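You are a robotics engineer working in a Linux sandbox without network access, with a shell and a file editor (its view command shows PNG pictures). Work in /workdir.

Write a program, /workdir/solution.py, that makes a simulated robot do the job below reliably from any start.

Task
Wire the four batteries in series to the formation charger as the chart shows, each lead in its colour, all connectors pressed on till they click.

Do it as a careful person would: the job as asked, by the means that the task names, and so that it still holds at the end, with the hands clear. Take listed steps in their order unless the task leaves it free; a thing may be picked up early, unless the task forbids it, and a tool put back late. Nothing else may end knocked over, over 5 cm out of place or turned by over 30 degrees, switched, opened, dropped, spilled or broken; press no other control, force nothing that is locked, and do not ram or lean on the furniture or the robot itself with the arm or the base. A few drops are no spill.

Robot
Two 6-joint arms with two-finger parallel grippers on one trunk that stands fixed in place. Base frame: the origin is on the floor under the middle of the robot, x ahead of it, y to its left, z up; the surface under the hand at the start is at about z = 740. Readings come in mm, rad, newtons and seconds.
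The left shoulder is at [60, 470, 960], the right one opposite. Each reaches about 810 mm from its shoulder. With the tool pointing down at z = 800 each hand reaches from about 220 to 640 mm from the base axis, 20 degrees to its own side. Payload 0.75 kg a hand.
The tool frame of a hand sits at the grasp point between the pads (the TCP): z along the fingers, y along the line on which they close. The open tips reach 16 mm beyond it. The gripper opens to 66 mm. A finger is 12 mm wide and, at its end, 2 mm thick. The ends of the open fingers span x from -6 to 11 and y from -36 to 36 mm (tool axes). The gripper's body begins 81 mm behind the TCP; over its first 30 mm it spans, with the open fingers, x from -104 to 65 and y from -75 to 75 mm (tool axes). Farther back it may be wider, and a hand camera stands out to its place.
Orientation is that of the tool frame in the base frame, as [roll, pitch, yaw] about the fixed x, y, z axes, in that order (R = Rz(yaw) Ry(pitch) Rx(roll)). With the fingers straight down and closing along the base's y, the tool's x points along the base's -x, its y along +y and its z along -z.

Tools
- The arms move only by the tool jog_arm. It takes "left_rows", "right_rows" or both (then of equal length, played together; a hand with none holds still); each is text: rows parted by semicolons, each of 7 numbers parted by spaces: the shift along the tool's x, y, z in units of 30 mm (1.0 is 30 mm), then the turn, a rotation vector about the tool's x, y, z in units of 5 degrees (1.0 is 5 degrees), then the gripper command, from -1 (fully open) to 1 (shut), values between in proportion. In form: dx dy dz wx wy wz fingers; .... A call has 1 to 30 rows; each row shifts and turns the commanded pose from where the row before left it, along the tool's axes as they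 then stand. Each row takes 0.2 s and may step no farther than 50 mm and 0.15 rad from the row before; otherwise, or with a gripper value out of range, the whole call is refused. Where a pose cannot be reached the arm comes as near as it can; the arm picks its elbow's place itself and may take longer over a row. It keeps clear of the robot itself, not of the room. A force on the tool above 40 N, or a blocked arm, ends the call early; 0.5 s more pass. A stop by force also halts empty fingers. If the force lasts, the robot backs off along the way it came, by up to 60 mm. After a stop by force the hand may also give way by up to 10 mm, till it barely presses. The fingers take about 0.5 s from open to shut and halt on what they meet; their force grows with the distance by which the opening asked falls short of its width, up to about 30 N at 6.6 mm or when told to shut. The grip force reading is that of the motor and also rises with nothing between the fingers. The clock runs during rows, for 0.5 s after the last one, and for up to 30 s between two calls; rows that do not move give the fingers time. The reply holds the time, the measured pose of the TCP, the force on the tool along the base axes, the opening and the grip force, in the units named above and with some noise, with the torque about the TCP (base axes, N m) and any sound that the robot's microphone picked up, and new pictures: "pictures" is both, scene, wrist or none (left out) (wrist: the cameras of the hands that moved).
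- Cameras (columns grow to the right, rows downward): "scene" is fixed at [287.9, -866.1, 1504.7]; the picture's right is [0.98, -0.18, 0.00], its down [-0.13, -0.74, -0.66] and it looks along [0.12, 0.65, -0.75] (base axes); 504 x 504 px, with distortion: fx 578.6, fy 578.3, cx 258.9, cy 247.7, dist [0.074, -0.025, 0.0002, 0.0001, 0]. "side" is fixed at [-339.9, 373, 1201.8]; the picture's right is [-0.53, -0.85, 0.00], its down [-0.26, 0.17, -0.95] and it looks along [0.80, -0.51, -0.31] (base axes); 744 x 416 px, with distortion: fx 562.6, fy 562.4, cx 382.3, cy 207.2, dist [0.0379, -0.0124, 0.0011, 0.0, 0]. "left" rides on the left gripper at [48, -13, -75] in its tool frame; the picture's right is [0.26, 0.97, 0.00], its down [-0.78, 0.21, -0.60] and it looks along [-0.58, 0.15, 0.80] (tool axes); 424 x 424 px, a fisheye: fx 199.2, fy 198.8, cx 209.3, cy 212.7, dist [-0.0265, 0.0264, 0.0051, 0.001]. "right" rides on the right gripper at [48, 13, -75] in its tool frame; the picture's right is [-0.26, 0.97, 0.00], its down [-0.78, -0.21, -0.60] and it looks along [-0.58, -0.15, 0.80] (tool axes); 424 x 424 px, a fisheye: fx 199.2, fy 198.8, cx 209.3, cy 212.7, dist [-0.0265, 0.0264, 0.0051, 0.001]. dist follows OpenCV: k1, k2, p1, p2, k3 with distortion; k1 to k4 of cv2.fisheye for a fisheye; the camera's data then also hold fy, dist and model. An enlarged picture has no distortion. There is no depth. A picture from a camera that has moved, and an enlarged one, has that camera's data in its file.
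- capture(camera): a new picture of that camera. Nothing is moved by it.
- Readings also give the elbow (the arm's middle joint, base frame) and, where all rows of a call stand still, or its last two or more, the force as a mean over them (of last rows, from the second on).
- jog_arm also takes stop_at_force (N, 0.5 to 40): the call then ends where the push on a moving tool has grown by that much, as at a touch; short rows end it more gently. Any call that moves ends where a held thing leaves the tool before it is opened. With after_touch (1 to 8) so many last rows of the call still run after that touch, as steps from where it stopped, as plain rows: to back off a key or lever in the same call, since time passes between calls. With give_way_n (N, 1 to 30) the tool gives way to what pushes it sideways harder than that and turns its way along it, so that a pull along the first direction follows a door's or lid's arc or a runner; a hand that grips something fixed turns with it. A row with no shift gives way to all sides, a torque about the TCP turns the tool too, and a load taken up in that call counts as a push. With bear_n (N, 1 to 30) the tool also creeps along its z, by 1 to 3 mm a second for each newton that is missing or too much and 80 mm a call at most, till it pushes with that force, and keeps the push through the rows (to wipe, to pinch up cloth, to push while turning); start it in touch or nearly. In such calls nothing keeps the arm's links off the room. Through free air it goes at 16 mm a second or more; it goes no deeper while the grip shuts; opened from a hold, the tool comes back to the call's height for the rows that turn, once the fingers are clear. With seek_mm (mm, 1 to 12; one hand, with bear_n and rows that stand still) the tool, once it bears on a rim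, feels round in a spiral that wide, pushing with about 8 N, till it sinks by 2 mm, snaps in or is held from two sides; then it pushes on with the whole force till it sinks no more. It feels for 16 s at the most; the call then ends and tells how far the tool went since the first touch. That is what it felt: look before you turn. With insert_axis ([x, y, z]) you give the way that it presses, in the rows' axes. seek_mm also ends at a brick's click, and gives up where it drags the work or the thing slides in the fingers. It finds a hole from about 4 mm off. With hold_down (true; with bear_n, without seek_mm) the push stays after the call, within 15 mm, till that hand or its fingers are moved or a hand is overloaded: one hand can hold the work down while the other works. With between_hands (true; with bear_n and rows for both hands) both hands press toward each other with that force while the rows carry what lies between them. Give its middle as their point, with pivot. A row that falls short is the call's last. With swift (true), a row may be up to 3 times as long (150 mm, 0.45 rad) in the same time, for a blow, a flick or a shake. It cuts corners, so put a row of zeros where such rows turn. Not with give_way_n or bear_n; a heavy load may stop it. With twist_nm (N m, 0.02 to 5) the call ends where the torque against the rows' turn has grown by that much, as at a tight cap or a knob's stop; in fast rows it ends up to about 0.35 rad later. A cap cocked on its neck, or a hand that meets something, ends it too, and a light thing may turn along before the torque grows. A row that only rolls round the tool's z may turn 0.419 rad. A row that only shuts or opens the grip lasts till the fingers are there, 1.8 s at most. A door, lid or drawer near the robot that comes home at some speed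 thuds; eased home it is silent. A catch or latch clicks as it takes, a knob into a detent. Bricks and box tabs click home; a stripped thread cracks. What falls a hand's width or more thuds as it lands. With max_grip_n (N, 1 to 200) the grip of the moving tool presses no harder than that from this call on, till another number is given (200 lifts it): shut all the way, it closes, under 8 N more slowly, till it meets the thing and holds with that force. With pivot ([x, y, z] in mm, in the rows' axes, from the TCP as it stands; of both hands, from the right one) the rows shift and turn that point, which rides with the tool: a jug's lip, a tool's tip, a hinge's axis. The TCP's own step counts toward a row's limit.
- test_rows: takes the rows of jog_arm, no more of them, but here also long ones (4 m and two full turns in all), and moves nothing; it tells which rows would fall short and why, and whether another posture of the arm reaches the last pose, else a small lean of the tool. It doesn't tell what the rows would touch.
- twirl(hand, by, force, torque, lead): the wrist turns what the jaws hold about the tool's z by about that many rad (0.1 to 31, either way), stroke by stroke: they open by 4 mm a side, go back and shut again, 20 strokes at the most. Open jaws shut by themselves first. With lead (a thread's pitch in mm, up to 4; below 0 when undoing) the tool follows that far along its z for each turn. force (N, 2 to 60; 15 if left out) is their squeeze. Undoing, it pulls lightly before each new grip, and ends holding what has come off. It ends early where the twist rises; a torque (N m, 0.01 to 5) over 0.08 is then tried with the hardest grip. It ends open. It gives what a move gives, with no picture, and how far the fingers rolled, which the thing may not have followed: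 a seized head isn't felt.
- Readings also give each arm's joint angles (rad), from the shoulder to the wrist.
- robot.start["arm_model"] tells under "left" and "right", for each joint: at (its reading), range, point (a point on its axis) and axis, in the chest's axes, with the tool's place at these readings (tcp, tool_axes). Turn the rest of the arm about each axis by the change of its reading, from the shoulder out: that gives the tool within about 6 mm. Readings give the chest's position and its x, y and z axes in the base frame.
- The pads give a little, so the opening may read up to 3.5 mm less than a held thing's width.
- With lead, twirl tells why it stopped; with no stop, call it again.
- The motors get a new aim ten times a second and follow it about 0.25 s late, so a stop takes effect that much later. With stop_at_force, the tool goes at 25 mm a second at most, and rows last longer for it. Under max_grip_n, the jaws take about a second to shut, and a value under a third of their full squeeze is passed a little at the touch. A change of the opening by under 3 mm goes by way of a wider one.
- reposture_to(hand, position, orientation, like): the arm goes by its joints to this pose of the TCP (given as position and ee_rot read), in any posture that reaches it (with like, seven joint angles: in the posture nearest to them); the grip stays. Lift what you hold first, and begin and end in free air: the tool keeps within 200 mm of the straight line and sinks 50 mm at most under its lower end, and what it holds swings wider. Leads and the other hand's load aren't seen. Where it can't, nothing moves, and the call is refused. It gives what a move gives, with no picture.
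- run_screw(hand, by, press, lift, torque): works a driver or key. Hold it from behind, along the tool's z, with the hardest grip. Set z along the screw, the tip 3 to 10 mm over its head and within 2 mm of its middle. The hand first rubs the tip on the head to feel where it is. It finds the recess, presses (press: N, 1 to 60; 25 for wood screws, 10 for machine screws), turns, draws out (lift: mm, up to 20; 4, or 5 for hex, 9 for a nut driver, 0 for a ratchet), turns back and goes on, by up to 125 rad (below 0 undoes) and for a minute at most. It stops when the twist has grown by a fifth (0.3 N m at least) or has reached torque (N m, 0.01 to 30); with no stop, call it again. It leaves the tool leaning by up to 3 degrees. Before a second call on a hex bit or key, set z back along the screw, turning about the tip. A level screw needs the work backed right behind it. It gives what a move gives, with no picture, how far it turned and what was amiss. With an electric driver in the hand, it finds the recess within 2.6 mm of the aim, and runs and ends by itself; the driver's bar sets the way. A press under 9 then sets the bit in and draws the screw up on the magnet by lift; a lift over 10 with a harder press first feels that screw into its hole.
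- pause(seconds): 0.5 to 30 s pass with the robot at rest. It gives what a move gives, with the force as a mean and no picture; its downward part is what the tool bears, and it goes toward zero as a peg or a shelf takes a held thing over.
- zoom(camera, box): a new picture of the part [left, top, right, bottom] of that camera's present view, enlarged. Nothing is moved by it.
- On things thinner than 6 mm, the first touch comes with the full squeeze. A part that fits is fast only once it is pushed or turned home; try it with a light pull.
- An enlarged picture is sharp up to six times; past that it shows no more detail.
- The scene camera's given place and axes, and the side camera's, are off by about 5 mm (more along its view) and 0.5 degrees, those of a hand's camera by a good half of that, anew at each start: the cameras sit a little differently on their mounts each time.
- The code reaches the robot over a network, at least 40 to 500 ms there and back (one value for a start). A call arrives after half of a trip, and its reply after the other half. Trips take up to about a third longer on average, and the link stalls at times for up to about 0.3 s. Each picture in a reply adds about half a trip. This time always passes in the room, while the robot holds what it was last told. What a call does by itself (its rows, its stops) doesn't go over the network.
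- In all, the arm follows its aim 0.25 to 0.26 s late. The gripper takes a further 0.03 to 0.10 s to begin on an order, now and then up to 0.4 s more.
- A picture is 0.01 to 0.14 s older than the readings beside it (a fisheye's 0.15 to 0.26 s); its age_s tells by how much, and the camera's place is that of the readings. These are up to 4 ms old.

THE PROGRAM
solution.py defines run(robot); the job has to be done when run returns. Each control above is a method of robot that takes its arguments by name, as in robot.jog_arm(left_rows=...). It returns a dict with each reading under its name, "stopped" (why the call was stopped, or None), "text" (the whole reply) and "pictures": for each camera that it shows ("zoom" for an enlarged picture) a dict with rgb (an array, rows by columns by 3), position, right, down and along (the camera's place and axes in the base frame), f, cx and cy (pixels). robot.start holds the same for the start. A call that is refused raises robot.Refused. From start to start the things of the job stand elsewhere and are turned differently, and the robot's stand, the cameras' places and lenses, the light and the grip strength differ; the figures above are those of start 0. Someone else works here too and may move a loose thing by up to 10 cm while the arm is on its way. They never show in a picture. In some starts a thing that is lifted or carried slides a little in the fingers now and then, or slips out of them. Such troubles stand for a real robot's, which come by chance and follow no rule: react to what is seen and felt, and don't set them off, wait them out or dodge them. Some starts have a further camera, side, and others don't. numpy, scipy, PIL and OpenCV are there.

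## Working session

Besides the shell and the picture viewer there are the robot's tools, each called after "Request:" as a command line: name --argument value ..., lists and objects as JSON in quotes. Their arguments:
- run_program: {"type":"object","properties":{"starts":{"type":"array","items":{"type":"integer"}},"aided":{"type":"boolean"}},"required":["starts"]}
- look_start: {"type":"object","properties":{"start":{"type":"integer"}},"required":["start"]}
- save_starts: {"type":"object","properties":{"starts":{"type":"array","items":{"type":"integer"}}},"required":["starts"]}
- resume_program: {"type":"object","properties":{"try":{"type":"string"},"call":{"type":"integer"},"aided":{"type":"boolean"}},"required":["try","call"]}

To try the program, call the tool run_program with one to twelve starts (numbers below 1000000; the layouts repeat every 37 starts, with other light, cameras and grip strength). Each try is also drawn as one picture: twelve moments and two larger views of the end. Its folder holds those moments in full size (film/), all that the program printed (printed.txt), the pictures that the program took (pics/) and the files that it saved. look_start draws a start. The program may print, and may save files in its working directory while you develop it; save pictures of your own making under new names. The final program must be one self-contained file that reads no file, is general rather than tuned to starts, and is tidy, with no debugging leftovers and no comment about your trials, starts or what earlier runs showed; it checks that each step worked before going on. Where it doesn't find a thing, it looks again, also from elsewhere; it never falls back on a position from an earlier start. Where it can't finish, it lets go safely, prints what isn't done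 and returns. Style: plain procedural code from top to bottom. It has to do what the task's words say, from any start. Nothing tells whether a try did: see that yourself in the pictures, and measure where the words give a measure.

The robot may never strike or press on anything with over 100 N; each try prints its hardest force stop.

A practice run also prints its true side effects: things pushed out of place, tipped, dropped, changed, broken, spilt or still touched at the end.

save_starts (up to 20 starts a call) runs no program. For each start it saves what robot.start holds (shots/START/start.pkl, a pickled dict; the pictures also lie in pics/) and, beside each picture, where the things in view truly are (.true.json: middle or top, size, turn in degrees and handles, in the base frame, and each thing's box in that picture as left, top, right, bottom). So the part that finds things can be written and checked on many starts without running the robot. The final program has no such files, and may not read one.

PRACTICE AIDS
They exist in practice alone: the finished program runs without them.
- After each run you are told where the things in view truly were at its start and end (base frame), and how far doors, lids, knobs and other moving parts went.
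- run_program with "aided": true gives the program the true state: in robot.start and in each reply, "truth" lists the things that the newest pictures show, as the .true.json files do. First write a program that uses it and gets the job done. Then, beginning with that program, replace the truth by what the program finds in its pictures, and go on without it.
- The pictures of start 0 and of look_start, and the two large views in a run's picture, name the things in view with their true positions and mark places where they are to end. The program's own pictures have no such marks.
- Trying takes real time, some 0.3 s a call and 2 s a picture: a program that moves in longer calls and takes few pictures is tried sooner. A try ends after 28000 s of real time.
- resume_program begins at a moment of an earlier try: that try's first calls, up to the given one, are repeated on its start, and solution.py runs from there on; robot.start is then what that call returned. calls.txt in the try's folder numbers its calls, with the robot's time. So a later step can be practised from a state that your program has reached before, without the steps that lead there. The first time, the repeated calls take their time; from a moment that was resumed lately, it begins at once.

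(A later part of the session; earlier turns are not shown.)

```bash
cd /workdir && cat src/f_job.py src/z_run.py src/dev.py src/hooks.py; cat fake.py | head -120
```

```text
# ---------------------------------------------------------------- the job

def count_loose(colour):
    return sum(post not in world.plugged for link in LINKS if link.colour == colour for post in link.posts)


def observe(colour):
    """Finds the loose connectors of a colour, and their cables; looks farther and again while some are missing."""
    near, views, found = ('right', 'left') if colour == 'black' else ('left', 'right'), [], []
    for targets in (LOOKOUTS[near[0]], LOOKOUTS['strips'], LOOKOUTS[near[1]]):
        views += survey(targets)
        found = find_connectors(views, colour, count_loose(colour))
        if len(found) == count_loose(colour):
            break
    world.loose = found
    for other in COLOURS:
        if other != colour and (other == 'black') == (colour == 'black'):
            world.loose = world.loose + find_connectors(views, other, count_loose(other))
    for name in {connector.colour for connector in world.loose}:
        pair_up(views, name)
    return found


def pair_up(views, colour):
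    """Gives each loose connector of a colour its lead's other end and the course of its cable."""
    ends = [connector for connector in world.loose if connector.colour == colour]
    ends += [world.plugged[post] for link in LINKS if link.colour == colour and not all(post in world.plugged for post in link.posts)
             for post in link.posts if post in world.plugged]
    cables = trace_cables(views, colour, ends) if len(ends) > 1 else {}
    for pair in min(pairings(list(range(len(ends)))), key=lambda pairs: sum(cables[pair][0] for pair in pairs)):
        cost, course = cables[pair]
        for one, other in (pair, pair[::-1]):
            ends[one].partner = ends[other]
            ends[one].cable = np.linspace(course[:-1], course[1:], 3, endpoint=False).reshape(-1, 3) if cost < 15 else None


def rate_options(link, connectors):
    """For each connector, free post and arm the cost of plugging, with the grasp for it; the best first."""
    posts, kinds, options = [post for post in link.posts if post not in world.plugged], plug_grasps(), []
    for arm in world.arms:
        seats = {post: seat_costs(arm, post, kinds.poses[0]) for post in posts}
        for connector in connectors:
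            picks = pick_costs(arm, connector, kinds)
            partner = connector.partner.middle if len(posts) == 2 and connector.partner is not None else None
            for post in posts:
                cost, index = best_grasp(picks, seats[post], boot_costs(link, post, partner))
                options.append(Record(cost=cost, arm=arm, connector=connector, post=post, grasp=kinds.poses[index],
                                      drag=0.0 if partner is None else drag_cost(connector, post)))
    return sorted(options, key=lambda option: min(option.cost, 8) + option.drag + 0.0001 * norm(option.connector.middle - option.arm.shoulder))


def drag_cost(connector, post):
    """The cost of dragging the lead's other end past other connectors to where it will lie, and of the want of room there."""
    spot, top = landing(connector.partner.middle, post), place(seat_pose(post, 0), (0, 0, 20))
    others = [other for other in world.loose if other is not connector and other is not connector.partner]
    passed = sum(rod_distance(other.middle, connector.partner.middle, spot, 0) < 35 for other in others)
    crowd = sum(ramp(norm(other.middle - spot), 80, 25) for other in others)
    walls = np.min([box_distance(place(inverse(world.fixture), spot), *block) for block in BLOCKS])
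    return 0.3 * passed + 0.7 * crowd + 2.5 * ramp(walls, 50, 0) ** 2 + 0.001 * norm(connector.middle - top)


def advance(link):
    """One step towards plugging a link: looks, then plugs a connector or lays one where it can be plugged from."""
    connectors = observe(link.colour)
    first = next((world.plugged[post] for post in link.posts if post in world.plugged), None)
    if first is not None:
        connectors = [connector for connector in connectors if connector.partner is first]
    if not connectors:
        return
    option = rate_options(link, connectors)[0]
    connector = option.connector
    if not examine(option.arm, connector):
        return
    option = rate_options(link, [connector])[0]
    anchor = connector.middle if connector.partner is None else connector.partner.middle
    if option.cost > 2.6 + 0.7 * connector_moves(connector):
        plan = plan_move(connector, anchor, [post for post in link.posts if post not in world.plugged])
        if plan.cost < 2.2 * option.cost:
            make_way(plan.arm)
            move(plan, connector, link, anchor)
            return
    if np.isfinite(option.cost):
        make_way(option.arm)
        plug(option.arm, connector, option.grasp, link, option.post, anchor)


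def run(robot):
    world.robot, world.arms = robot, [new_arm(name, robot.start) for name in ('left', 'right')]
    note(robot.start)
    for arm in world.arms:
        resume(arm)
        park(arm)
    first = find_fixture()
    views = []
    for arm in sorted(world.arms, key=lambda arm: arm is not first):
        make_way(arm)
        views += calibrate_arm(arm)
    for view in views:
        aim_view(view)
        classify(view)
    find_chart(views + survey(LOOKOUTS['strips']))
    for link in LINKS:
        for _ in range(9):
            if not all(post in world.plugged for post in link.posts):
                advance(link)
    for arm in world.arms:
        park(arm)
    print('plugged', list(world.plugged))
import os,re,pickle,time
np.set_printoptions(precision=2,suppress=True,linewidth=200)
def startno():
    m=re.search(r'start(\d+)',os.getcwd()); return int(m.group(1)) if m else 0
DOWN=np.diag([-1.,1,-1])
def ori(yaw,tilt,roll=0): return turn(2,np.radians(yaw))@turn(1,-np.radians(tilt))@turn(0,np.radians(roll))@DOWN
def boot(robot):
    world.robot=robot; world.arms=[new_arm(h,robot.start) for h in('left','right')]; world.matches=[]; world.fixture=None
    note(robot.start)
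    for a in world.arms: resume(a)
def cons(r,col=''): return [t for t in r['truth'] if t['name'].endswith(col+' connector')]
def cal(robot,which=('right','left')):
    boot(robot)
    for a in world.arms: park(a)
    first=find_fixture(); V=[]
    for a in sorted(world.arms,key=lambda a:a is not first):
        if a.name in which: V+=calibrate_arm(a)
        park(a)
    for a in world.arms: print(a.name,np.degrees(a.offset).round(1),a.mount_error[:3].round(1),[(len(m.caps),round(float(np.sqrt((m.miss**2).mean())),2)) for m in world.matches if m.view.arm is a])
    print('fixture',world.fixture[:2,3],np.degrees(world.fixture[1,0]).round(2),world.reply['time'])
    return V
def save(name,*x):
    w=dict(vars(world)); w['robot']=None; w['reply']={k:v for k,v in w['reply'].items() if k!='pictures'}
    pickle.dump((w,*x),open(name,'wb'))
def restore(name,robot=None):
    w,*x=pickle.load(open(name,'rb')); vars(world).update(w); world.robot=robot
    return x
FIXT={}
_run=run
TRUTH={}
def fmt(x):
    if isinstance(x,np.ndarray) and x.shape==(4,4): return 'T'+str(x[:3,3].round(1))
    if isinstance(x,Record): return getattr(x,'name',None) or (desc(x.pose) if hasattr(x,'pose') else '')
    if isinstance(x,(list,tuple)): return ''
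    return str(x)
def loc(p): return place(inverse(world.fixture),p)
def desc(T):
    m=loc(place(T,(0,0,16.5)))
    return f"({m[0]:.1f},{m[1]:.1f},{m[2]:.1f}) tilt {np.degrees(np.arccos(np.clip(T[2,2],-1,1))):.0f} top@{np.degrees(np.arctan2(T[1,2],T[0,2])):.0f} boot@{np.degrees(np.arctan2(T[1,0],T[0,0])):.0f}/{np.degrees(np.arcsin(T[2,0])):.0f}"
def gdesc(G):
    H=inverse(G); p=place(G,PINCH); z=G[:3,2]
    return f"lean {np.degrees(np.arctan2(G[2,0],-G[2,2])):.0f} s {p[2]:.1f} off {np.hypot(*p[:2]):.1f} around {np.degrees(np.arctan2(-G[0,1],G[1,1])):.0f}"
def truth(p):
    if not TRUTH.get('t'): return ''
    o=np.append(np.round((world.fixture[:2,3]-(25,0))/50)*50+(25,0),0)
    t=min(TRUTH['t'],key=lambda t:norm(t['centre']-o-loc(p)))
    return f"| true {t['centre']-o} err {(loc(p)-(t['centre']-o)).round(1)} tilt {t['tilt']} yaw {t['yaw']}"
def log(*a): print(f"[{world.reply['time']:.0f}s #{NC[0]}]",*a)
NC=[0]; SAVED=[]
def hook(name,after):
    f=globals()[name]
    def g(*a,**k):
        t0=time.process_time(); r=f(*a,**k); dt=time.process_time()-t0
        m=after(r,*a,**k)
        if m is not None: log(name,m,f'cpu {dt:.0f}' if dt>4 else '')
        return r
    globals()[name]=g
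def keep(tag,*x):
    save(f'{NC[0]:04d}_{tag}.pkl',*x)
LAST={}
def slim(v):
    w=Record(**vars(v))
    for k in('maps','hand','reach','bare','gaps'): vars(w).pop(k,None)
    return w
def a_obs(r,col):
    return col+''.join(f"\n      {c.colour[:3]} {desc(c.pose)} flaw {c.flaw:.2f} -> {None if c.partner is None else loc(c.partner.middle).round()}" for c in world.loose)
hook('observe',a_obs)
def a_find(r,views,col,n):
    if n and col!=LAST.get('skip'): keep('find_'+col,[slim(v) for v in views],n)
hook('find_connectors',a_find)
hook('trace_cables',lambda r,v,c,e:str([[round(float(r[k][0]),1) for k in p] for p in sorted(pairings(list(range(len(e)))),key=lambda p:sum(r[k][0] for k in p))[:2]]))
hook('rate_options',lambda r,l,c:'; '.join(f"{o.cost:.2f}+{o.drag:.2f} {o.arm.name} {loc(o.connector.middle)[:2].round()} {o.post} {gdesc(o.grasp)}" for o in r[:1]))
def a_insp(r,arm,t,*a): LAST['insp']=r
hook('inspect',a_insp)
def a_ex(r,arm,c):
    keep('exam',[slim(v) for v in LAST['insp']],c.colour,c.middle); return f"{r} {desc(c.pose)} flaw {c.flaw:.2f} {truth(c.middle)}"
hook('examine',a_ex)
def a_cu(r,*a): LAST['cu']=r
hook('close_up',a_cu)
def a_ll(r,arm,c):
    keep('last',slim(LAST['cu']),c.colour,c.pose); return 'gone' if r is None else f"{(place(r,(0,0,16.5))-c.middle).round(1)}"
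hook('last_look',a_ll)
hook('grip',lambda r,arm,o,*a:f"{o} -> {r}" if o==0 else None)
hook('pick',lambda r,arm,c,g:'FAILED' if r is None else gdesc(inverse(r))+f" q {joints(arm).round(2)}")
def a_ih(r,arm,col,h):
    keep('hand',slim(LAST['cu']),col,h,r); T=tool(arm)@r
    return f"{gdesc(inverse(r))} mouth moved {(r[:3,3]-h[:3,3]).round(1)} now {desc(T)} {truth(place(T,(0,0,16.5)))}"
hook('look_in_hand',a_ih)
hook('carry',lambda r,arm,h,*a:None if r else f"FAILED w {world.reply[arm.name+'_width']}")
_press=press
def press(arm,post,heading,held,offset):
    global send
    T=tool(arm)@held; m=place(T,(0,0,16.5))
    if TRUTH.get('t'): close_up(arm,m,32)
    log('hover',post,f"q {joints(arm).round(2)} {desc(T)} {truth(m)}"); s0=send; L=[]
    def send(arm,aims,rest=1,**k):
        r=s0(arm,aims,rest,**k); e=loc((tool(arm)@held)[:3,3])-(*POSTS[post],0); f=world.reply.get(arm.name+'_mean force')
        if f is not None: L.append(f"({e[0]:.1f},{e[1]:.1f},{e[2]:.1f}|{np.hypot(f[0],f[1]):.0f},{f[2]:.0f}{'*' if world.reply.get('heard') else ''})")
        return r
    r=_press(arm,post,heading,held,offset); send=s0
    if TRUTH.get('t'): close_up(arm,m,32)
    log('press',post,'CLICK' if r else 'NO CLICK',' '.join(L),truth(m)); return r
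hook('plan_move',lambda r,*a:f"{r.cost:.2f}"+(f" {r.arm.name} {gdesc(r.grasp)} to {desc(r.rest)}" if r.cost<99 else ''))
hook('set_down',lambda r,*a:'done')
hook('travel',lambda r,*a:None if r else 'FAILED')
hook('find_chart',lambda r,*a:f"{loc(world.chart[:3,3]).round()} {world.chart_width} fixture {world.fixture[:2,3].round(1)} res {np.mean([norm(m.miss).mean() for m in world.matches]):.2f} n {len(world.matches)}")
class Rb:
    def __init__(s,robot): s.robot=robot; s.start=robot.start
    def __getattr__(s,k):
        if k=='Refused': return s.robot.Refused
        def f(**kw):
            r=getattr(s.robot,k)(**kw); NC[0]+=1
            if r.get('truth') and r.get('pictures'): TRUTH['t']=[t for t in r['truth'] if 'connector' in t['name']] or TRUTH.get('t')
            if world.reply and (r.get('stopped') or (r.get('heard') and 'snap' not in str(r['heard']))): log('!!',k,r.get('stopped'),r.get('heard'))
            return r
        return f
def run(robot):
    import sys,traceback; sys.stdout=open('log.txt','w',buffering=1)
    try: _run(Rb(robot))
    except Exception: print(traceback.format_exc())
    log('END cpu',round(time.process_time()))
import sys,json,pickle,traceback
exec(open('core.py').read()); exec(open('src/z_run.py').read()); exec(open('src/dev.py').read())
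def truth_of(s):
    T={}
    for f in('scene','left','right','side'):
        try: L=json.load(open(f'shots/{s}/pics/000_{f}.true.json'))['things']
        except: continue
        for t in L: T[(t['name'],tuple(t['centre']))]=t
    return list(T.values())
FIXES=json.load(open('fixes.json'))
SIM=Record()
def setup(s,seed=0):
    start=pickle.load(open(f'shots/{s}/start.pkl','rb')); world.arms=[new_arm(h,start) for h in('left','right')]
    world.plugged={}; world.failed_grasps=[]; world.set_down=[]; world.loose=[]; world.reply={'time':0,'left_width':66,'right_width':66}
    for a in world.arms: a.read=a.aim=solve(a,pose(a.shoulder+(260,0,110),DOWN)); a.parked=True
    world.fixture=pose((*FIXES[str(s)],0)); T=truth_of(s); ch=([t for t in T if 'chart' in t['name']]+[dict(centre=world.fixture[:3,3]+(330,50,0),yaw=-90)])[0]
    world.chart=pose((*ch['centre'][:2],0),turn(2,np.radians(ch['yaw']+90)))@pose((-96,0,0)); world.chart_width=235
    SIM.rng=np.random.default_rng(seed+s); SIM.con=[]; SIM.held=None; SIM.gap=99
    L=[]
    for f in('scene','left','right','side'):
        try: A=json.load(open(f'shots/{s}/pics/000_{f}.true.json'))['things']
        except: continue
        for k,t in enumerate(A):
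            P=A[k+1:k+3]
            if 'lead' in t['name'] and len(P)==2 and all('connector' in p['name'] for p in P) and P[0]['centre'] not in [l['centre'] for l in L]: L+=P
    for t in L:
        R=turn(2,np.radians(t['yaw']))@turn(0,np.radians(t['tilt'])*SIM.rng.choice([-1,1]))
        P=pose(t['centre'],R)@pose((0,0,-16.5)); SIM.con.append(Record(colour=t['name'].split()[0],pose=P,middle=np.array(t['centre']),flaw=.1,cable=None))
    for k,c in enumerate(SIM.con): c.partner=SIM.con[k^1] if k^1<len(SIM.con) else None
def setp(c,P): c.pose=P; c.middle=place(P,(0,0,16.5))
def send(arm,aims,rest=1,**o):
    arm.parked=False
    if len(aims):
        assert np.isfinite(aims).all()
        arm.aim=aims[-1]; arm.read=arm.aim-arm.sag-arm.way*arm.play; world.reply['time']+=0.2*len(aims)
    world.reply['time']+=.7+.2*rest
    if arm.opening==0 and SIM.held is None:
        c=min(SIM.con,key=lambda c:norm(c.middle-tool(arm)[:3,3])); SIM.held=c,inverse(tool(arm))@c.pose,arm; world.reply[arm.name+'_width']=21
    elif SIM.held and SIM.held[2] is arm:
        c,H,_=SIM.held; setp(c,tool(arm)@H)
        if arm.opening>0: SIM.held=None; world.reply[arm.name+'_width']=arm.opening
    return True
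def observe(col):
    world.loose=[c for c in SIM.con if c.middle[2]<800]; return [c for c in world.loose if c.colour==col]
def examine(arm,c): make_way(arm); return True
def last_look(arm,c): return c.pose
def look_in_hand(arm,col,h): return h
def press(arm,post,heading,held,offset):
    c=SIM.held[0]; glide(arm,seat_pose(post,heading)@inverse(held)); SIM.last=c,post; p=c.partner
    if p is not None and p.middle[2]<800:
        spot=landing(p.middle,post); top=c.middle; w=unit((top-spot)[:2]); spot[:2]+=w*SIM.rng.uniform(0,25)
        for _ in range(60):
            if min(box_distance(place(inverse(world.fixture),spot),*b) for b in BLOCKS)<19: spot[:2]-=w*2
        R=turn(2,np.arctan2(w[1],w[0])+SIM.rng.normal()*.5)@turn(1,-np.radians(SIM.rng.uniform(-20,30)))@turn(0,SIM.rng.choice([-1,1])*np.pi/2)
        setp(p,pose(shifted_to(spot,751),R)@pose((0,0,-16.5)))
    return True
_let=let_go
def let_go(arm):
    _let(arm)
    if getattr(SIM,'last',None):
        c,post=SIM.last; SIM.last=None
        if c.partner is not None: c.partner.partner=world.plugged[post]
h=open('src/hooks.py').read(); exec(h[:h.index('def keep')]); 
OUT=[]
def log(*a): OUT.append(' '.join(map(str,a)))
hook('rate_options',lambda r,l,c:f"{r[0].cost:.2f}+{r[0].drag:.2f} {r[0].arm.name} {desc(r[0].connector.pose)} {r[0].post} {gdesc(r[0].grasp)}" if len(c)==1 and not (OUT and OUT[-1].startswith('rate')) else None)
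hook('plan_move',lambda r,*a:f"{r.cost:.2f}"+(f" {r.arm.name} {gdesc(r.grasp)} to {desc(r.rest)}" if r.cost<99 else ''))
hook('carry',lambda r,*a:None if r else 'FAILED'); hook('travel',lambda r,*a:None if r else 'FAILED'); hook('pick',lambda r,*a:'FAILED' if r is None else None); hook('press',lambda r,a,p,*x:p); hook('glide',lambda r,*a,**k:None if r else 'FAILED')
if __name__=='__main__':
  for s in map(int,sys.argv[2:]):
    setup(s); OUT.clear(); t0=time.time(); n=0
    if len(SIM.con)<10: print(s,'only',len(SIM.con))
    try:
        for link in LINKS:
            for _ in range(6):
                if not all(p in world.plugged for p in link.posts): advance(link); n+=1
    except Exception: OUT.append(traceback.format_exc())
    print('==',s,FIXES[str(s)],'plugged',len(world.plugged),'steps',n,'fails',sum('FAILED' in o for o in OUT),f'{time.time()-t0:.0f}s')
    if sys.argv[1]=='v' or (sys.argv[1]=='f' and len(world.plugged)<10): print('\n'.join(OUT))
```

```bash
cd /workdir && ls runs/ && ls runs/017_start33 | grep -v pkl && cut -c1-330 runs/017_start33/log.txt | head -150
```

```text
003_start18
004_start33
005_start18
006_start18
007_start1
007_start18
007_start33
007_start9
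008_start18
008_start33
008_start9
009_start129
009_start18
009_start55
009_start92
010_start18
011_start18
011_start33
012_start18
012_start55
013_start12
013_start17
013_start21
013_start4
013_start7
013_start9
014_start18
014_start55
015_start18
015_start33
016_start18
016_start33
017_start18
017_start33
calls.txt
film
film.png
log.txt
pics
printed.txt
solution.py
[111s #51] find_chart [176.  60.   0.] 235.0 fixture [ 522.4 -151.2] res 0.20 n 17 
[127s #63] trace_cables [[2.3, 5.0, 1.3], [2.9, 5.0, 1.7]] 
[127s #63] observe black
      bla (-149.8,-384.4,751.5) tilt 1 top@19 boot@41/-1 flaw 0.21 -> [  55. -339.  753.]
      bla (-82.6,-368.5,753.2) tilt 3 top@69 boot@-34/1 flaw 0.22 -> [  -9. -199.  753.]
      bla (-140.1,-330.0,752.2) tilt 2 top@-40 boot@143/2 flaw 0.25 -> [  65. -285.  753.]
      bla (-9.2,-199.0,752.9) tilt 2 top@-173 boot@7/2 flaw 0.25 -> [ -83. -368.  753.]
      bla (54.5,-339.2,752.5) tilt 1 top@-67 boot@153/1 flaw 0.27 -> [-150. -384.  752.]
      bla (65.5,-284.9,753.4) tilt 1 top@143 boot@-95/0 flaw 0.57 -> [-140. -330.  752.] cpu 14
[127s #63] rate_options 0.36+0.41 right [-140. -330.] C- lean -12 s 14.0 off 0.0 around 158 
[151s #69] examine True (-139.9,-330.9,753.0) tilt 2 top@29 boot@146/1 flaw 0.05 | true [-141. -330.  756.] err [ 1.1 -0.9 -3. ] tilt 0 yaw 147.0 
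[151s #69] rate_options 0.34+0.41 right [-140. -331.] C- lean -12 s 14.0 off 0.0 around 158 
[159s #73] last_look [-0.2  0.6  0.2] 
[169s #81] grip 0 -> 21.0 
[170s #82] pick lean -12 s 14.5 off 0.3 around 157 q [ 0.09  0.24  2.28 -0.35  0.58  1.37] 
[174s #84] look_in_hand lean -15 s 10.5 off 4.7 around 165 mouth moved [ 3.8  0.  -5.1] now (-74.2,-207.7,836.0) tilt 26 top@-53 boot@140/26 | true [ -73. -210.  834.] err [-1.2  2.3  2. ] tilt 23 yaw 148.0 
[181s #86] hover C- q [ 0.43  0.94  0.7   0.23  1.41 -1.16] (62.4,-38.0,863.9) tilt 1 top@24 boot@-75/0 | true [ 63. -33. 863.] err [-0.6 -5.   0.9] tilt 4 yaw -67.0
[198s #102] press C- NO CLICK (-0.1,0.7,844.9|9,5) (-0.3,0.5,844.8|0,4) (-1.3,0.0,844.4|1,7) (-2.5,-0.7,844.6|4,2) | true [ 60. -31. 860.] err [ 2.4 -7.   3.9] tilt 3 yaw -67.0
[202s #105] look_in_hand lean -14 s 10.6 off 4.3 around 164 mouth moved [-0.5  0.   0.3] now (84.1,-64.8,874.7) tilt 31 top@132 boot@-79/27 | true [ 86. -62. 872.] err [-1.9 -2.8  2.7] tilt 28 yaw -70.0 
[205s #107] hover C- q [ 0.43  0.92  0.7   0.22  1.4  -1.15] (64.5,-36.9,875.8) tilt 1 top@177 boot@-75/0 | true [ 65. -33. 875.] err [-0.5 -3.9  0.8] tilt 2 yaw -68.0
[217s #118] press C- NO CLICK (0.8,1.7,843.8|4,10) (0.7,1.7,843.9|2,6) (0.3,1.3,843.9|6,6) (0.1,1.1,846.8|6,-1) | true [ 62. -30. 862.] err [ 2.5 -6.9 13.8] tilt 2 yaw -68.0
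[222s #121] look_in_hand lean -16 s 13.8 off 1.8 around 161 mouth moved [-1.2 -0.   3.6] now (131.9,-152.3,827.9) tilt 21 top@-90 boot@-70/-20 | true [ 131. -151.  830.] err [ 0.9 -1.3 -2.1] tilt 22 yaw -67.0 
[227s #123] hover C- q [ 0.42  0.93  0.71  0.27  1.41 -1.25] (62.1,-35.3,863.5) tilt 0 top@-48 boot@-67/-0 | true [ 62. -34. 866.] err [ 0.1 -1.3 -2.5] tilt 2 yaw -65.0
[243s #138] press C- NO CLICK (-0.2,2.2,841.3|14,-0) (-0.4,2.0,841.1|10,7) (-1.0,1.7,840.6|3,7) (-1.1,1.7,840.9|10,4) | true [ 61. -32. 860.] err [ 1.1 -3.3  3.5] tilt 2 yaw -65.0
[249s #141] look_in_hand lean -14 s 11.8 off 2.5 around 162 mouth moved [-0.3  0.  -2. ] now (132.4,-33.0,839.0) tilt 32 top@-178 boot@-35/26 | true [132. -31. 838.] err [ 0.4 -2.   1. ] tilt 31 yaw -31.0 
[253s #143] hover C- q [ 0.43  0.96  0.64  0.22  1.46 -1.24] (61.9,-33.3,865.9) tilt 0 top@80 boot@-68/0 | true [ 62. -31. 866.] err [-0.1 -2.3 -0.1] tilt 2 yaw -63.0
[273s #161] press C- CLICK (1.8,-3.0,844.5|9,-0) (-0.6,-3.9,841.5|7,-0) (-0.0,-2.9,838.8|2,4) (0.7,-3.0,834.3|7,11) (0.4,-3.1,830.0|3,13*) (0.3,-3.0,830.3|2,1) | true [ 62. -36. 847.] err [-0.1  2.7 18.9] tilt 2 yaw -63.0
[296s #176] trace_cables [[3.6, 2.2, 44.7], [32.9, 3.6, 14.3]] cpu 4
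[296s #176] observe black
      bla (54.1,-339.4,754.0) tilt 1 top@152 boot@151/-1 flaw 0.15 -> [-150. -384.  753.]
      bla (-81.1,-366.7,752.1) tilt 3 top@97 boot@-17/1 flaw 0.18 -> [  20. -205.  757.]
      bla (-150.0,-384.0,752.5) tilt 1 top@54 boot@41/-1 flaw 0.20 -> [  54. -339.  754.]
      bla (5.5,-194.2,753.9) tilt 98 top@-4 boot@-100/-34 flaw 0.55 -> [ 62. -36. 846.]
      bla (19.9,-205.2,756.9) tilt 113 top@-77 boot@18/-10 flaw 0.60 -> [ -81. -367.  752.] cpu 13
[296s #176] rate_options inf+0.00 right [   6. -194.] D+ lean 0 s 5.5 off 0.0 around -0 
[319s #182] examine True (8.8,-198.2,754.6) tilt 77 top@165 boot@-152/-72 flaw 0.83 | true [  -6. -194.  757.] err [14.8 -4.2 -2.4] tilt 0 yaw 17.0 
[319s #182] rate_options inf+0.00 right [   9. -198.] D+ lean 0 s 5.5 off 0.0 around -0 
[319s #182] plan_move 1.65 right lean 75 s 28.5 off 0.0 around 158 to (114.0,-218.0,751.0) tilt 90 top@-128 boot@-38/-78 
[329s #186] last_look [-0.4  0.3  0.8] 
[338s #193] grip 0 -> 22.5 
[340s #194] pick lean 75 s 27.1 off 0.2 around 157 q [0.21 0.57 1.66 0.19 0.8  0.4 ] 
[350s #199] set_down done 
[367s #211] trace_cables [[28.4, 3.4, 4.7], [28.4, 8.0, 10.2]] cpu 4
[367s #211] observe black
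      bla (24.1,-210.6,749.4) tilt 90 top@100 boot@10/-11 flaw 0.17 -> [ 62. -36. 846.]
      bla (53.9,-339.1,753.7) tilt 0 top@171 boot@151/-0 flaw 0.22 -> [-150. -383.  753.]
      bla (-149.9,-383.5,753.3) tilt 1 top@52 boot@41/-1 flaw 0.23 -> [  54. -339.  754.]
      bla (-28.5,-323.5,754.4) tilt 2 top@141 boot@-46/2 flaw 0.34 -> [ 113. -222.  753.]
      bla (112.9,-222.1,753.5) tilt 2 top@-168 boot@16/2 flaw 0.35 -> [ -28. -324.  754.] cpu 13
[367s #211] rate_options inf+0.00 right [  24. -211.] D+ lean 0 s 5.5 off 0.0 around -0 
[388s #217] examine True (24.4,-211.0,749.7) tilt 90 top@100 boot@10/-20 flaw 0.17 | true [  23. -211.  751.] err [ 1.4  0.  -1.3] tilt 90 yaw 10.0 
[388s #217] rate_options inf+0.00 right [  24. -211.] D+ lean 0 s 5.5 off 0.0 around -0 
[388s #217] plan_move 1.88 right lean -90 s 8.5 off 0.0 around 60 to (44.0,-218.0,751.0) tilt 90 top@-102 boot@168/-20 
[397s #221] last_look [-0.1  0.5 -0.7] 
[407s #229] grip 0 -> 21.0 
[408s #230] pick lean -90 s 8.3 off 0.5 around 60 q [ 0.22  0.61  1.61 -0.02  0.75 -1.51] 
[415s #232] !! jog_arm stopped in row 10 (right hand): the force on the tool changed by as much as was asked; the commanded pose now lies on the row's line, as far along as the tool got None
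[423s #235] set_down done 
[438s #247] trace_cables [[3.8, 4.8, 4.7], [9.7, 7.7, 4.7]] cpu 4
[438s #247] observe black
      bla (-149.9,-383.9,754.5) tilt 4 top@25 boot@41/-4 flaw 0.24 -> [  54. -339.  753.]
      bla (113.0,-222.5,753.4) tilt 3 top@177 boot@16/3 flaw 0.28 -> [ -28. -324.  754.]
      bla (40.7,-191.3,749.9) tilt 87 top@-8 boot@-97/-18 flaw 0.32 -> [ 62. -36. 846.]
      bla (54.3,-339.1,753.4) tilt 1 top@-58 boot@153/1 flaw 0.38 -> [-150. -384.  755.]
      bla (-28.0,-323.8,753.9) tilt 3 top@147 boot@-47/3 flaw 0.40 -> [ 113. -223.  753.] cpu 15
[438s #247] rate_options inf+0.00 right [  41. -191.] D+ lean 0 s 5.5 off 0.0 around -0 
[463s #253] examine True (40.5,-191.3,749.5) tilt 91 top@-5 boot@-96/-22 flaw 0.26 | true [  39. -191.  751.] err [ 1.5 -0.3 -1.5] tilt 90 yaw -97.0 
[463s #253] rate_options inf+0.00 right [  41. -191.] D+ lean 0 s 5.5 off 0.0 around -0 
[463s #253] plan_move 2.44 right lean -75 s 5.0 off 0.0 around 75 to (44.0,-218.0,751.0) tilt 90 top@-95 boot@175/-22 
[473s #257] last_look [0.4 0.4 0.1] 
[487s #269] grip 0 -> 20.5 
[488s #270] pick lean -75 s 4.6 off 1.3 around 75 q [0.19 0.93 1.01 0.18 1.44 0.23] 
[500s #275] set_down done 
[513s #287] trace_cables [[3.1, 4.2, 4.5], [9.6, 4.2, 5.6]] 
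[513s #287] observe black
      bla (-150.2,-384.1,753.6) tilt 5 top@37 boot@39/-5 flaw 0.18 -> [  53. -338.  753.]
      bla (73.1,-240.1,753.8) tilt 116 top@56 boot@-33/1 flaw 0.24 -> [ 62. -36. 846.]
      bla (-28.0,-323.9,753.8) tilt 4 top@146 boot@-47/4 flaw 0.38 -> [ 112. -223.  754.]
      bla (111.9,-223.0,753.7) tilt 2 top@160 boot@15/2 flaw 0.48 -> [ -28. -324.  754.]
      bla (53.3,-337.7,753.2) tilt 11 top@-61 boot@153/9 flaw 0.56 -> [-150. -384.  754.] cpu 17
[513s #287] rate_options inf+0.00 right [  73. -240.] D+ lean 0 s 5.5 off 0.0 around -0 
[540s #293] examine True (73.5,-239.5,754.9) tilt 114 top@57 boot@-38/-10 flaw 0.25 | true [  72. -239.  756.] err [ 1.5 -0.5 -1.1] tilt 115 yaw -37.0 
[540s #293] rate_options inf+0.00 right [  73. -239.] D+ lean 0 s 5.5 off 0.0 around -0 
[540s #293] plan_move 2.41 right lean -105 s 8.5 off 0.0 around 68 to (34.0,-238.0,751.0) tilt 90 top@-101 boot@169/-11 
[547s #297] last_look [-0.2  0.9 -0.5] 
[558s #306] grip 0 -> 20.8 
[564s #310] pick FAILED 
[580s #322] trace_cables [[3.5, 3.9, 4.7], [10.2, 6.3, 3.9]] 
[580s #322] observe black
      bla (-149.4,-383.0,756.0) tilt 1 top@75 boot@41/-1 flaw 0.18 -> [  54. -339.  753.]
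      bla (54.1,-339.0,753.4) tilt 1 top@-8 boot@151/1 flaw 0.21 -> [-149. -383.  756.]
      bla (66.0,-215.8,750.2) tilt 90 top@-13 boot@-103/11 flaw 0.29 -> [ 62. -36. 846.]
      bla (-28.1,-323.6,753.4) tilt 2 top@138 boot@-46/2 flaw 0.36 -> [ 112. -222.  753.]
      bla (112.4,-221.9,753.5) tilt 1 top@-168 boot@15/1 flaw 0.38 -> [ -28. -324.  753.] cpu 16
[580s #322] rate_options inf+0.00 right [  66. -216.] D+ lean 0 s 5.5 off 0.0 around -0 
[603s #328] examine True (65.7,-216.0,750.4) tilt 90 top@-15 boot@-105/14 flaw 0.27 | true [  65. -215.  751.] err [ 0.7 -1.  -0.6] tilt 90 yaw -102.0 
[603s #328] rate_options inf+0.00 right [  66. -216.] D+ lean 0 s 5.5 off 0.0 around -0 
[603s #328] plan_move 4.43 right lean 90 s 5.0 off 0.0 around -75 to (44.0,-218.0,751.0) tilt 90 top@-105 boot@165/14 
[611s #332] last_look [-0.5  0.6 -0. ] 
[620s #339] grip 0 -> 20.2 
[622s #340] pick lean 90 s 4.8 off 0.4 around -75 q [ 0.2   0.79  1.24  0.03  1.11 -2.72] 
[632s #345] set_down done 
[647s #357] trace_cables [[3.8, 4.7, 3.7], [10.2, 6.1, 3.7]] 
[647s #357] observe black
      bla (-149.7,-383.4,755.9) tilt 1 top@70 boot@41/-1 flaw 0.20 -> [  54. -339.  753.]
      bla (54.2,-338.9,752.8) tilt 2 top@-7 boot@152/2 flaw 0.21 -> [-150. -383.  756.]
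      bla (-28.3,-323.5,753.4) tilt 2 top@137 boot@-46/2 flaw 0.26 -> [ 112. -222.  753.]
      bla (74.8,-214.7,750.3) tilt 90 top@-24 boot@-114/16 flaw 0.30 -> [ 62. -36. 846.]
      bla (112.2,-221.7,753.2) tilt 1 top@-90 boot@14/0 flaw 0.42 -> [ -28. -323.  753.] cpu 15
[647s #357] rate_options inf+0.00 right [  75. -215.] D+ lean 0 s 5.5 off 0.0 around -0 
[670s #363] examine True (74.3,-214.0,750.5) tilt 90 top@-22 boot@-112/20 flaw 0.34 | true [  74. -214.  751.] err [ 0.3 -0.  -0.5] tilt 90 yaw -113.0 
[670s #363] rate_options inf+0.00 right [  74. -214.] D+ lean 0 s 5.5 off 0.0 around -0 
[670s #363] plan_move 7.39 right lean 90 s 5.0 off 0.0 around -60 to (44.0,-218.0,751.0) tilt 90 top@-22 boot@-112/20 
[680s #367] last_look [-0.4  0.2 -0.2] 
[689s #373] grip 0 -> 21.0 
[690s #374] pick lean 90 s 5.4 off 0.1 around -60 q [ 0.16  0.77  1.29  0.18  1.01 -2.67] 
[699s #379] set_down done 
[713s #391] trace_cables [[3.8, 4.8, 5.9], [9.9, 7.2, 5.9]] 
[713s #391] observe black
      bla (-149.8,-384.2,754.8) tilt 3 top@16 boot@42/-3 flaw 0.19 -> [  54. -339.  754.]
      bla (112.5,-222.3,753.2) tilt 2 top@-162 boot@15/2 flaw 0.20 -> [ -28. -324.  754.]
      bla (54.2,-339.5,753.7) tilt 0 top@63 boot@150/-0 flaw 0.23 -> [-150. -384.  755.]
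      bla (43.2,-217.6,749.9) tilt 90 top@-24 boot@-114/25 flaw 0.23 -> [ 62. -36. 846.]
      bla (-28.3,-323.9,754.1) tilt 3 top@132 boot@-47/3 flaw 0.25 -> [ 113. -222.  753.] cpu 11
[713s #391] rate_options inf+0.00 right [  43. -218.] D+ lean 0 s 5.5 off 0.0 around -0 
[733s #397] examine True (43.4,-217.3,750.3) tilt 89 top@-24 boot@-115/15 flaw 0.25 | true [  43. -217.  751.] err [ 0.4 -0.3 -0.7] tilt 90 yaw -113.0 
[733s #397] rate_options inf+0.00 right [  43. -217.] D+ lean 0 s 5.5 off 0.0 around -0 
[733s #397] plan_move 4.93 right lean -90 s 5.0 off 0.0 around 112 to (44.0,-218.0,751.0) tilt 90 top@-114 boot@156/15 
[743s #401] last_look [ 0.6  0.1 -0.6] 
[757s #413] grip 0 -> 21.2 
[758s #414] pick lean -90 s 4.7 off 0.2 around 113 q [0.18 0.7  1.43 0.11 0.96 0.52] 
[769s #419] set_down done 
[783s #431] trace_cables [[3.3, 13.0, 5.1], [9.7, 13.0, 6.6]] 
[783s #431] observe black
      bla (-150.0,-384.4,753.9) tilt 6 top@18 boot@42/-6 flaw 0.21 -> [  54. -339.  754.]
      bla (69.1,-219.9,749.9) tilt 90 top@-31 boot@-121/30 flaw 0.23 -> [ 62. -36. 846.]
      bla (54.3,-339.0,753.7) tilt 3 top@-65 boot@152/2 flaw 0.38 -> [-150. -384.  754.]
      bla (112.7,-222.5,753.1) tilt 2 top@-174 boot@14/2 flaw 0.46 -> [ -28. -324.  754.]
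      bla (-28.0,-323.9,754.3) tilt 3 top@150 boot@-46/3 flaw 0.48 -> [ 113. -222.  753.] cpu 11
[783s #431] rate_options inf+0.00 right [  69. -220.] D+ lean 0 s 5.5 off 0.0 around -0 
[802s #437] examine True (68.9,-219.9,750.8) tilt 93 top@-30 boot@-118/33 flaw 0.62 | true [  68. -219.  751.] err [ 0.9 -0.9 -0.2] tilt 90 yaw -120.0 
[802s #437] rate_options inf+0.00 right [  69. -220.] D+ lean 0 s 5.5 off 0.0 around -0 
[802s #437] plan_move 7.43 right lean 90 s 5.0 off 0.0 around -60 to (44.0,-218.0,751.0) tilt 90 top@-53 boot@-143/33 
[816s #442] last_look [-0.3  1.  -0.2] 
[826s #450] grip 0 -> 21.0 
[828s #451] pick lean 90 s 5.4 off 1.1 around -60 q [ 0.21  0.87  1.1  -0.01  1.25 -2.4 ] 
[837s #456] set_down done 
[851s #468] trace_cables [[3.6, 3.6, 5.6], [3.6, 7.8, 10.2]] 
[851s #468] observe black
      bla (45.6,-215.7,749.5) tilt 90 top@-42 boot@-132/37 flaw 0.19 -> [ 62. -36. 846.]
```

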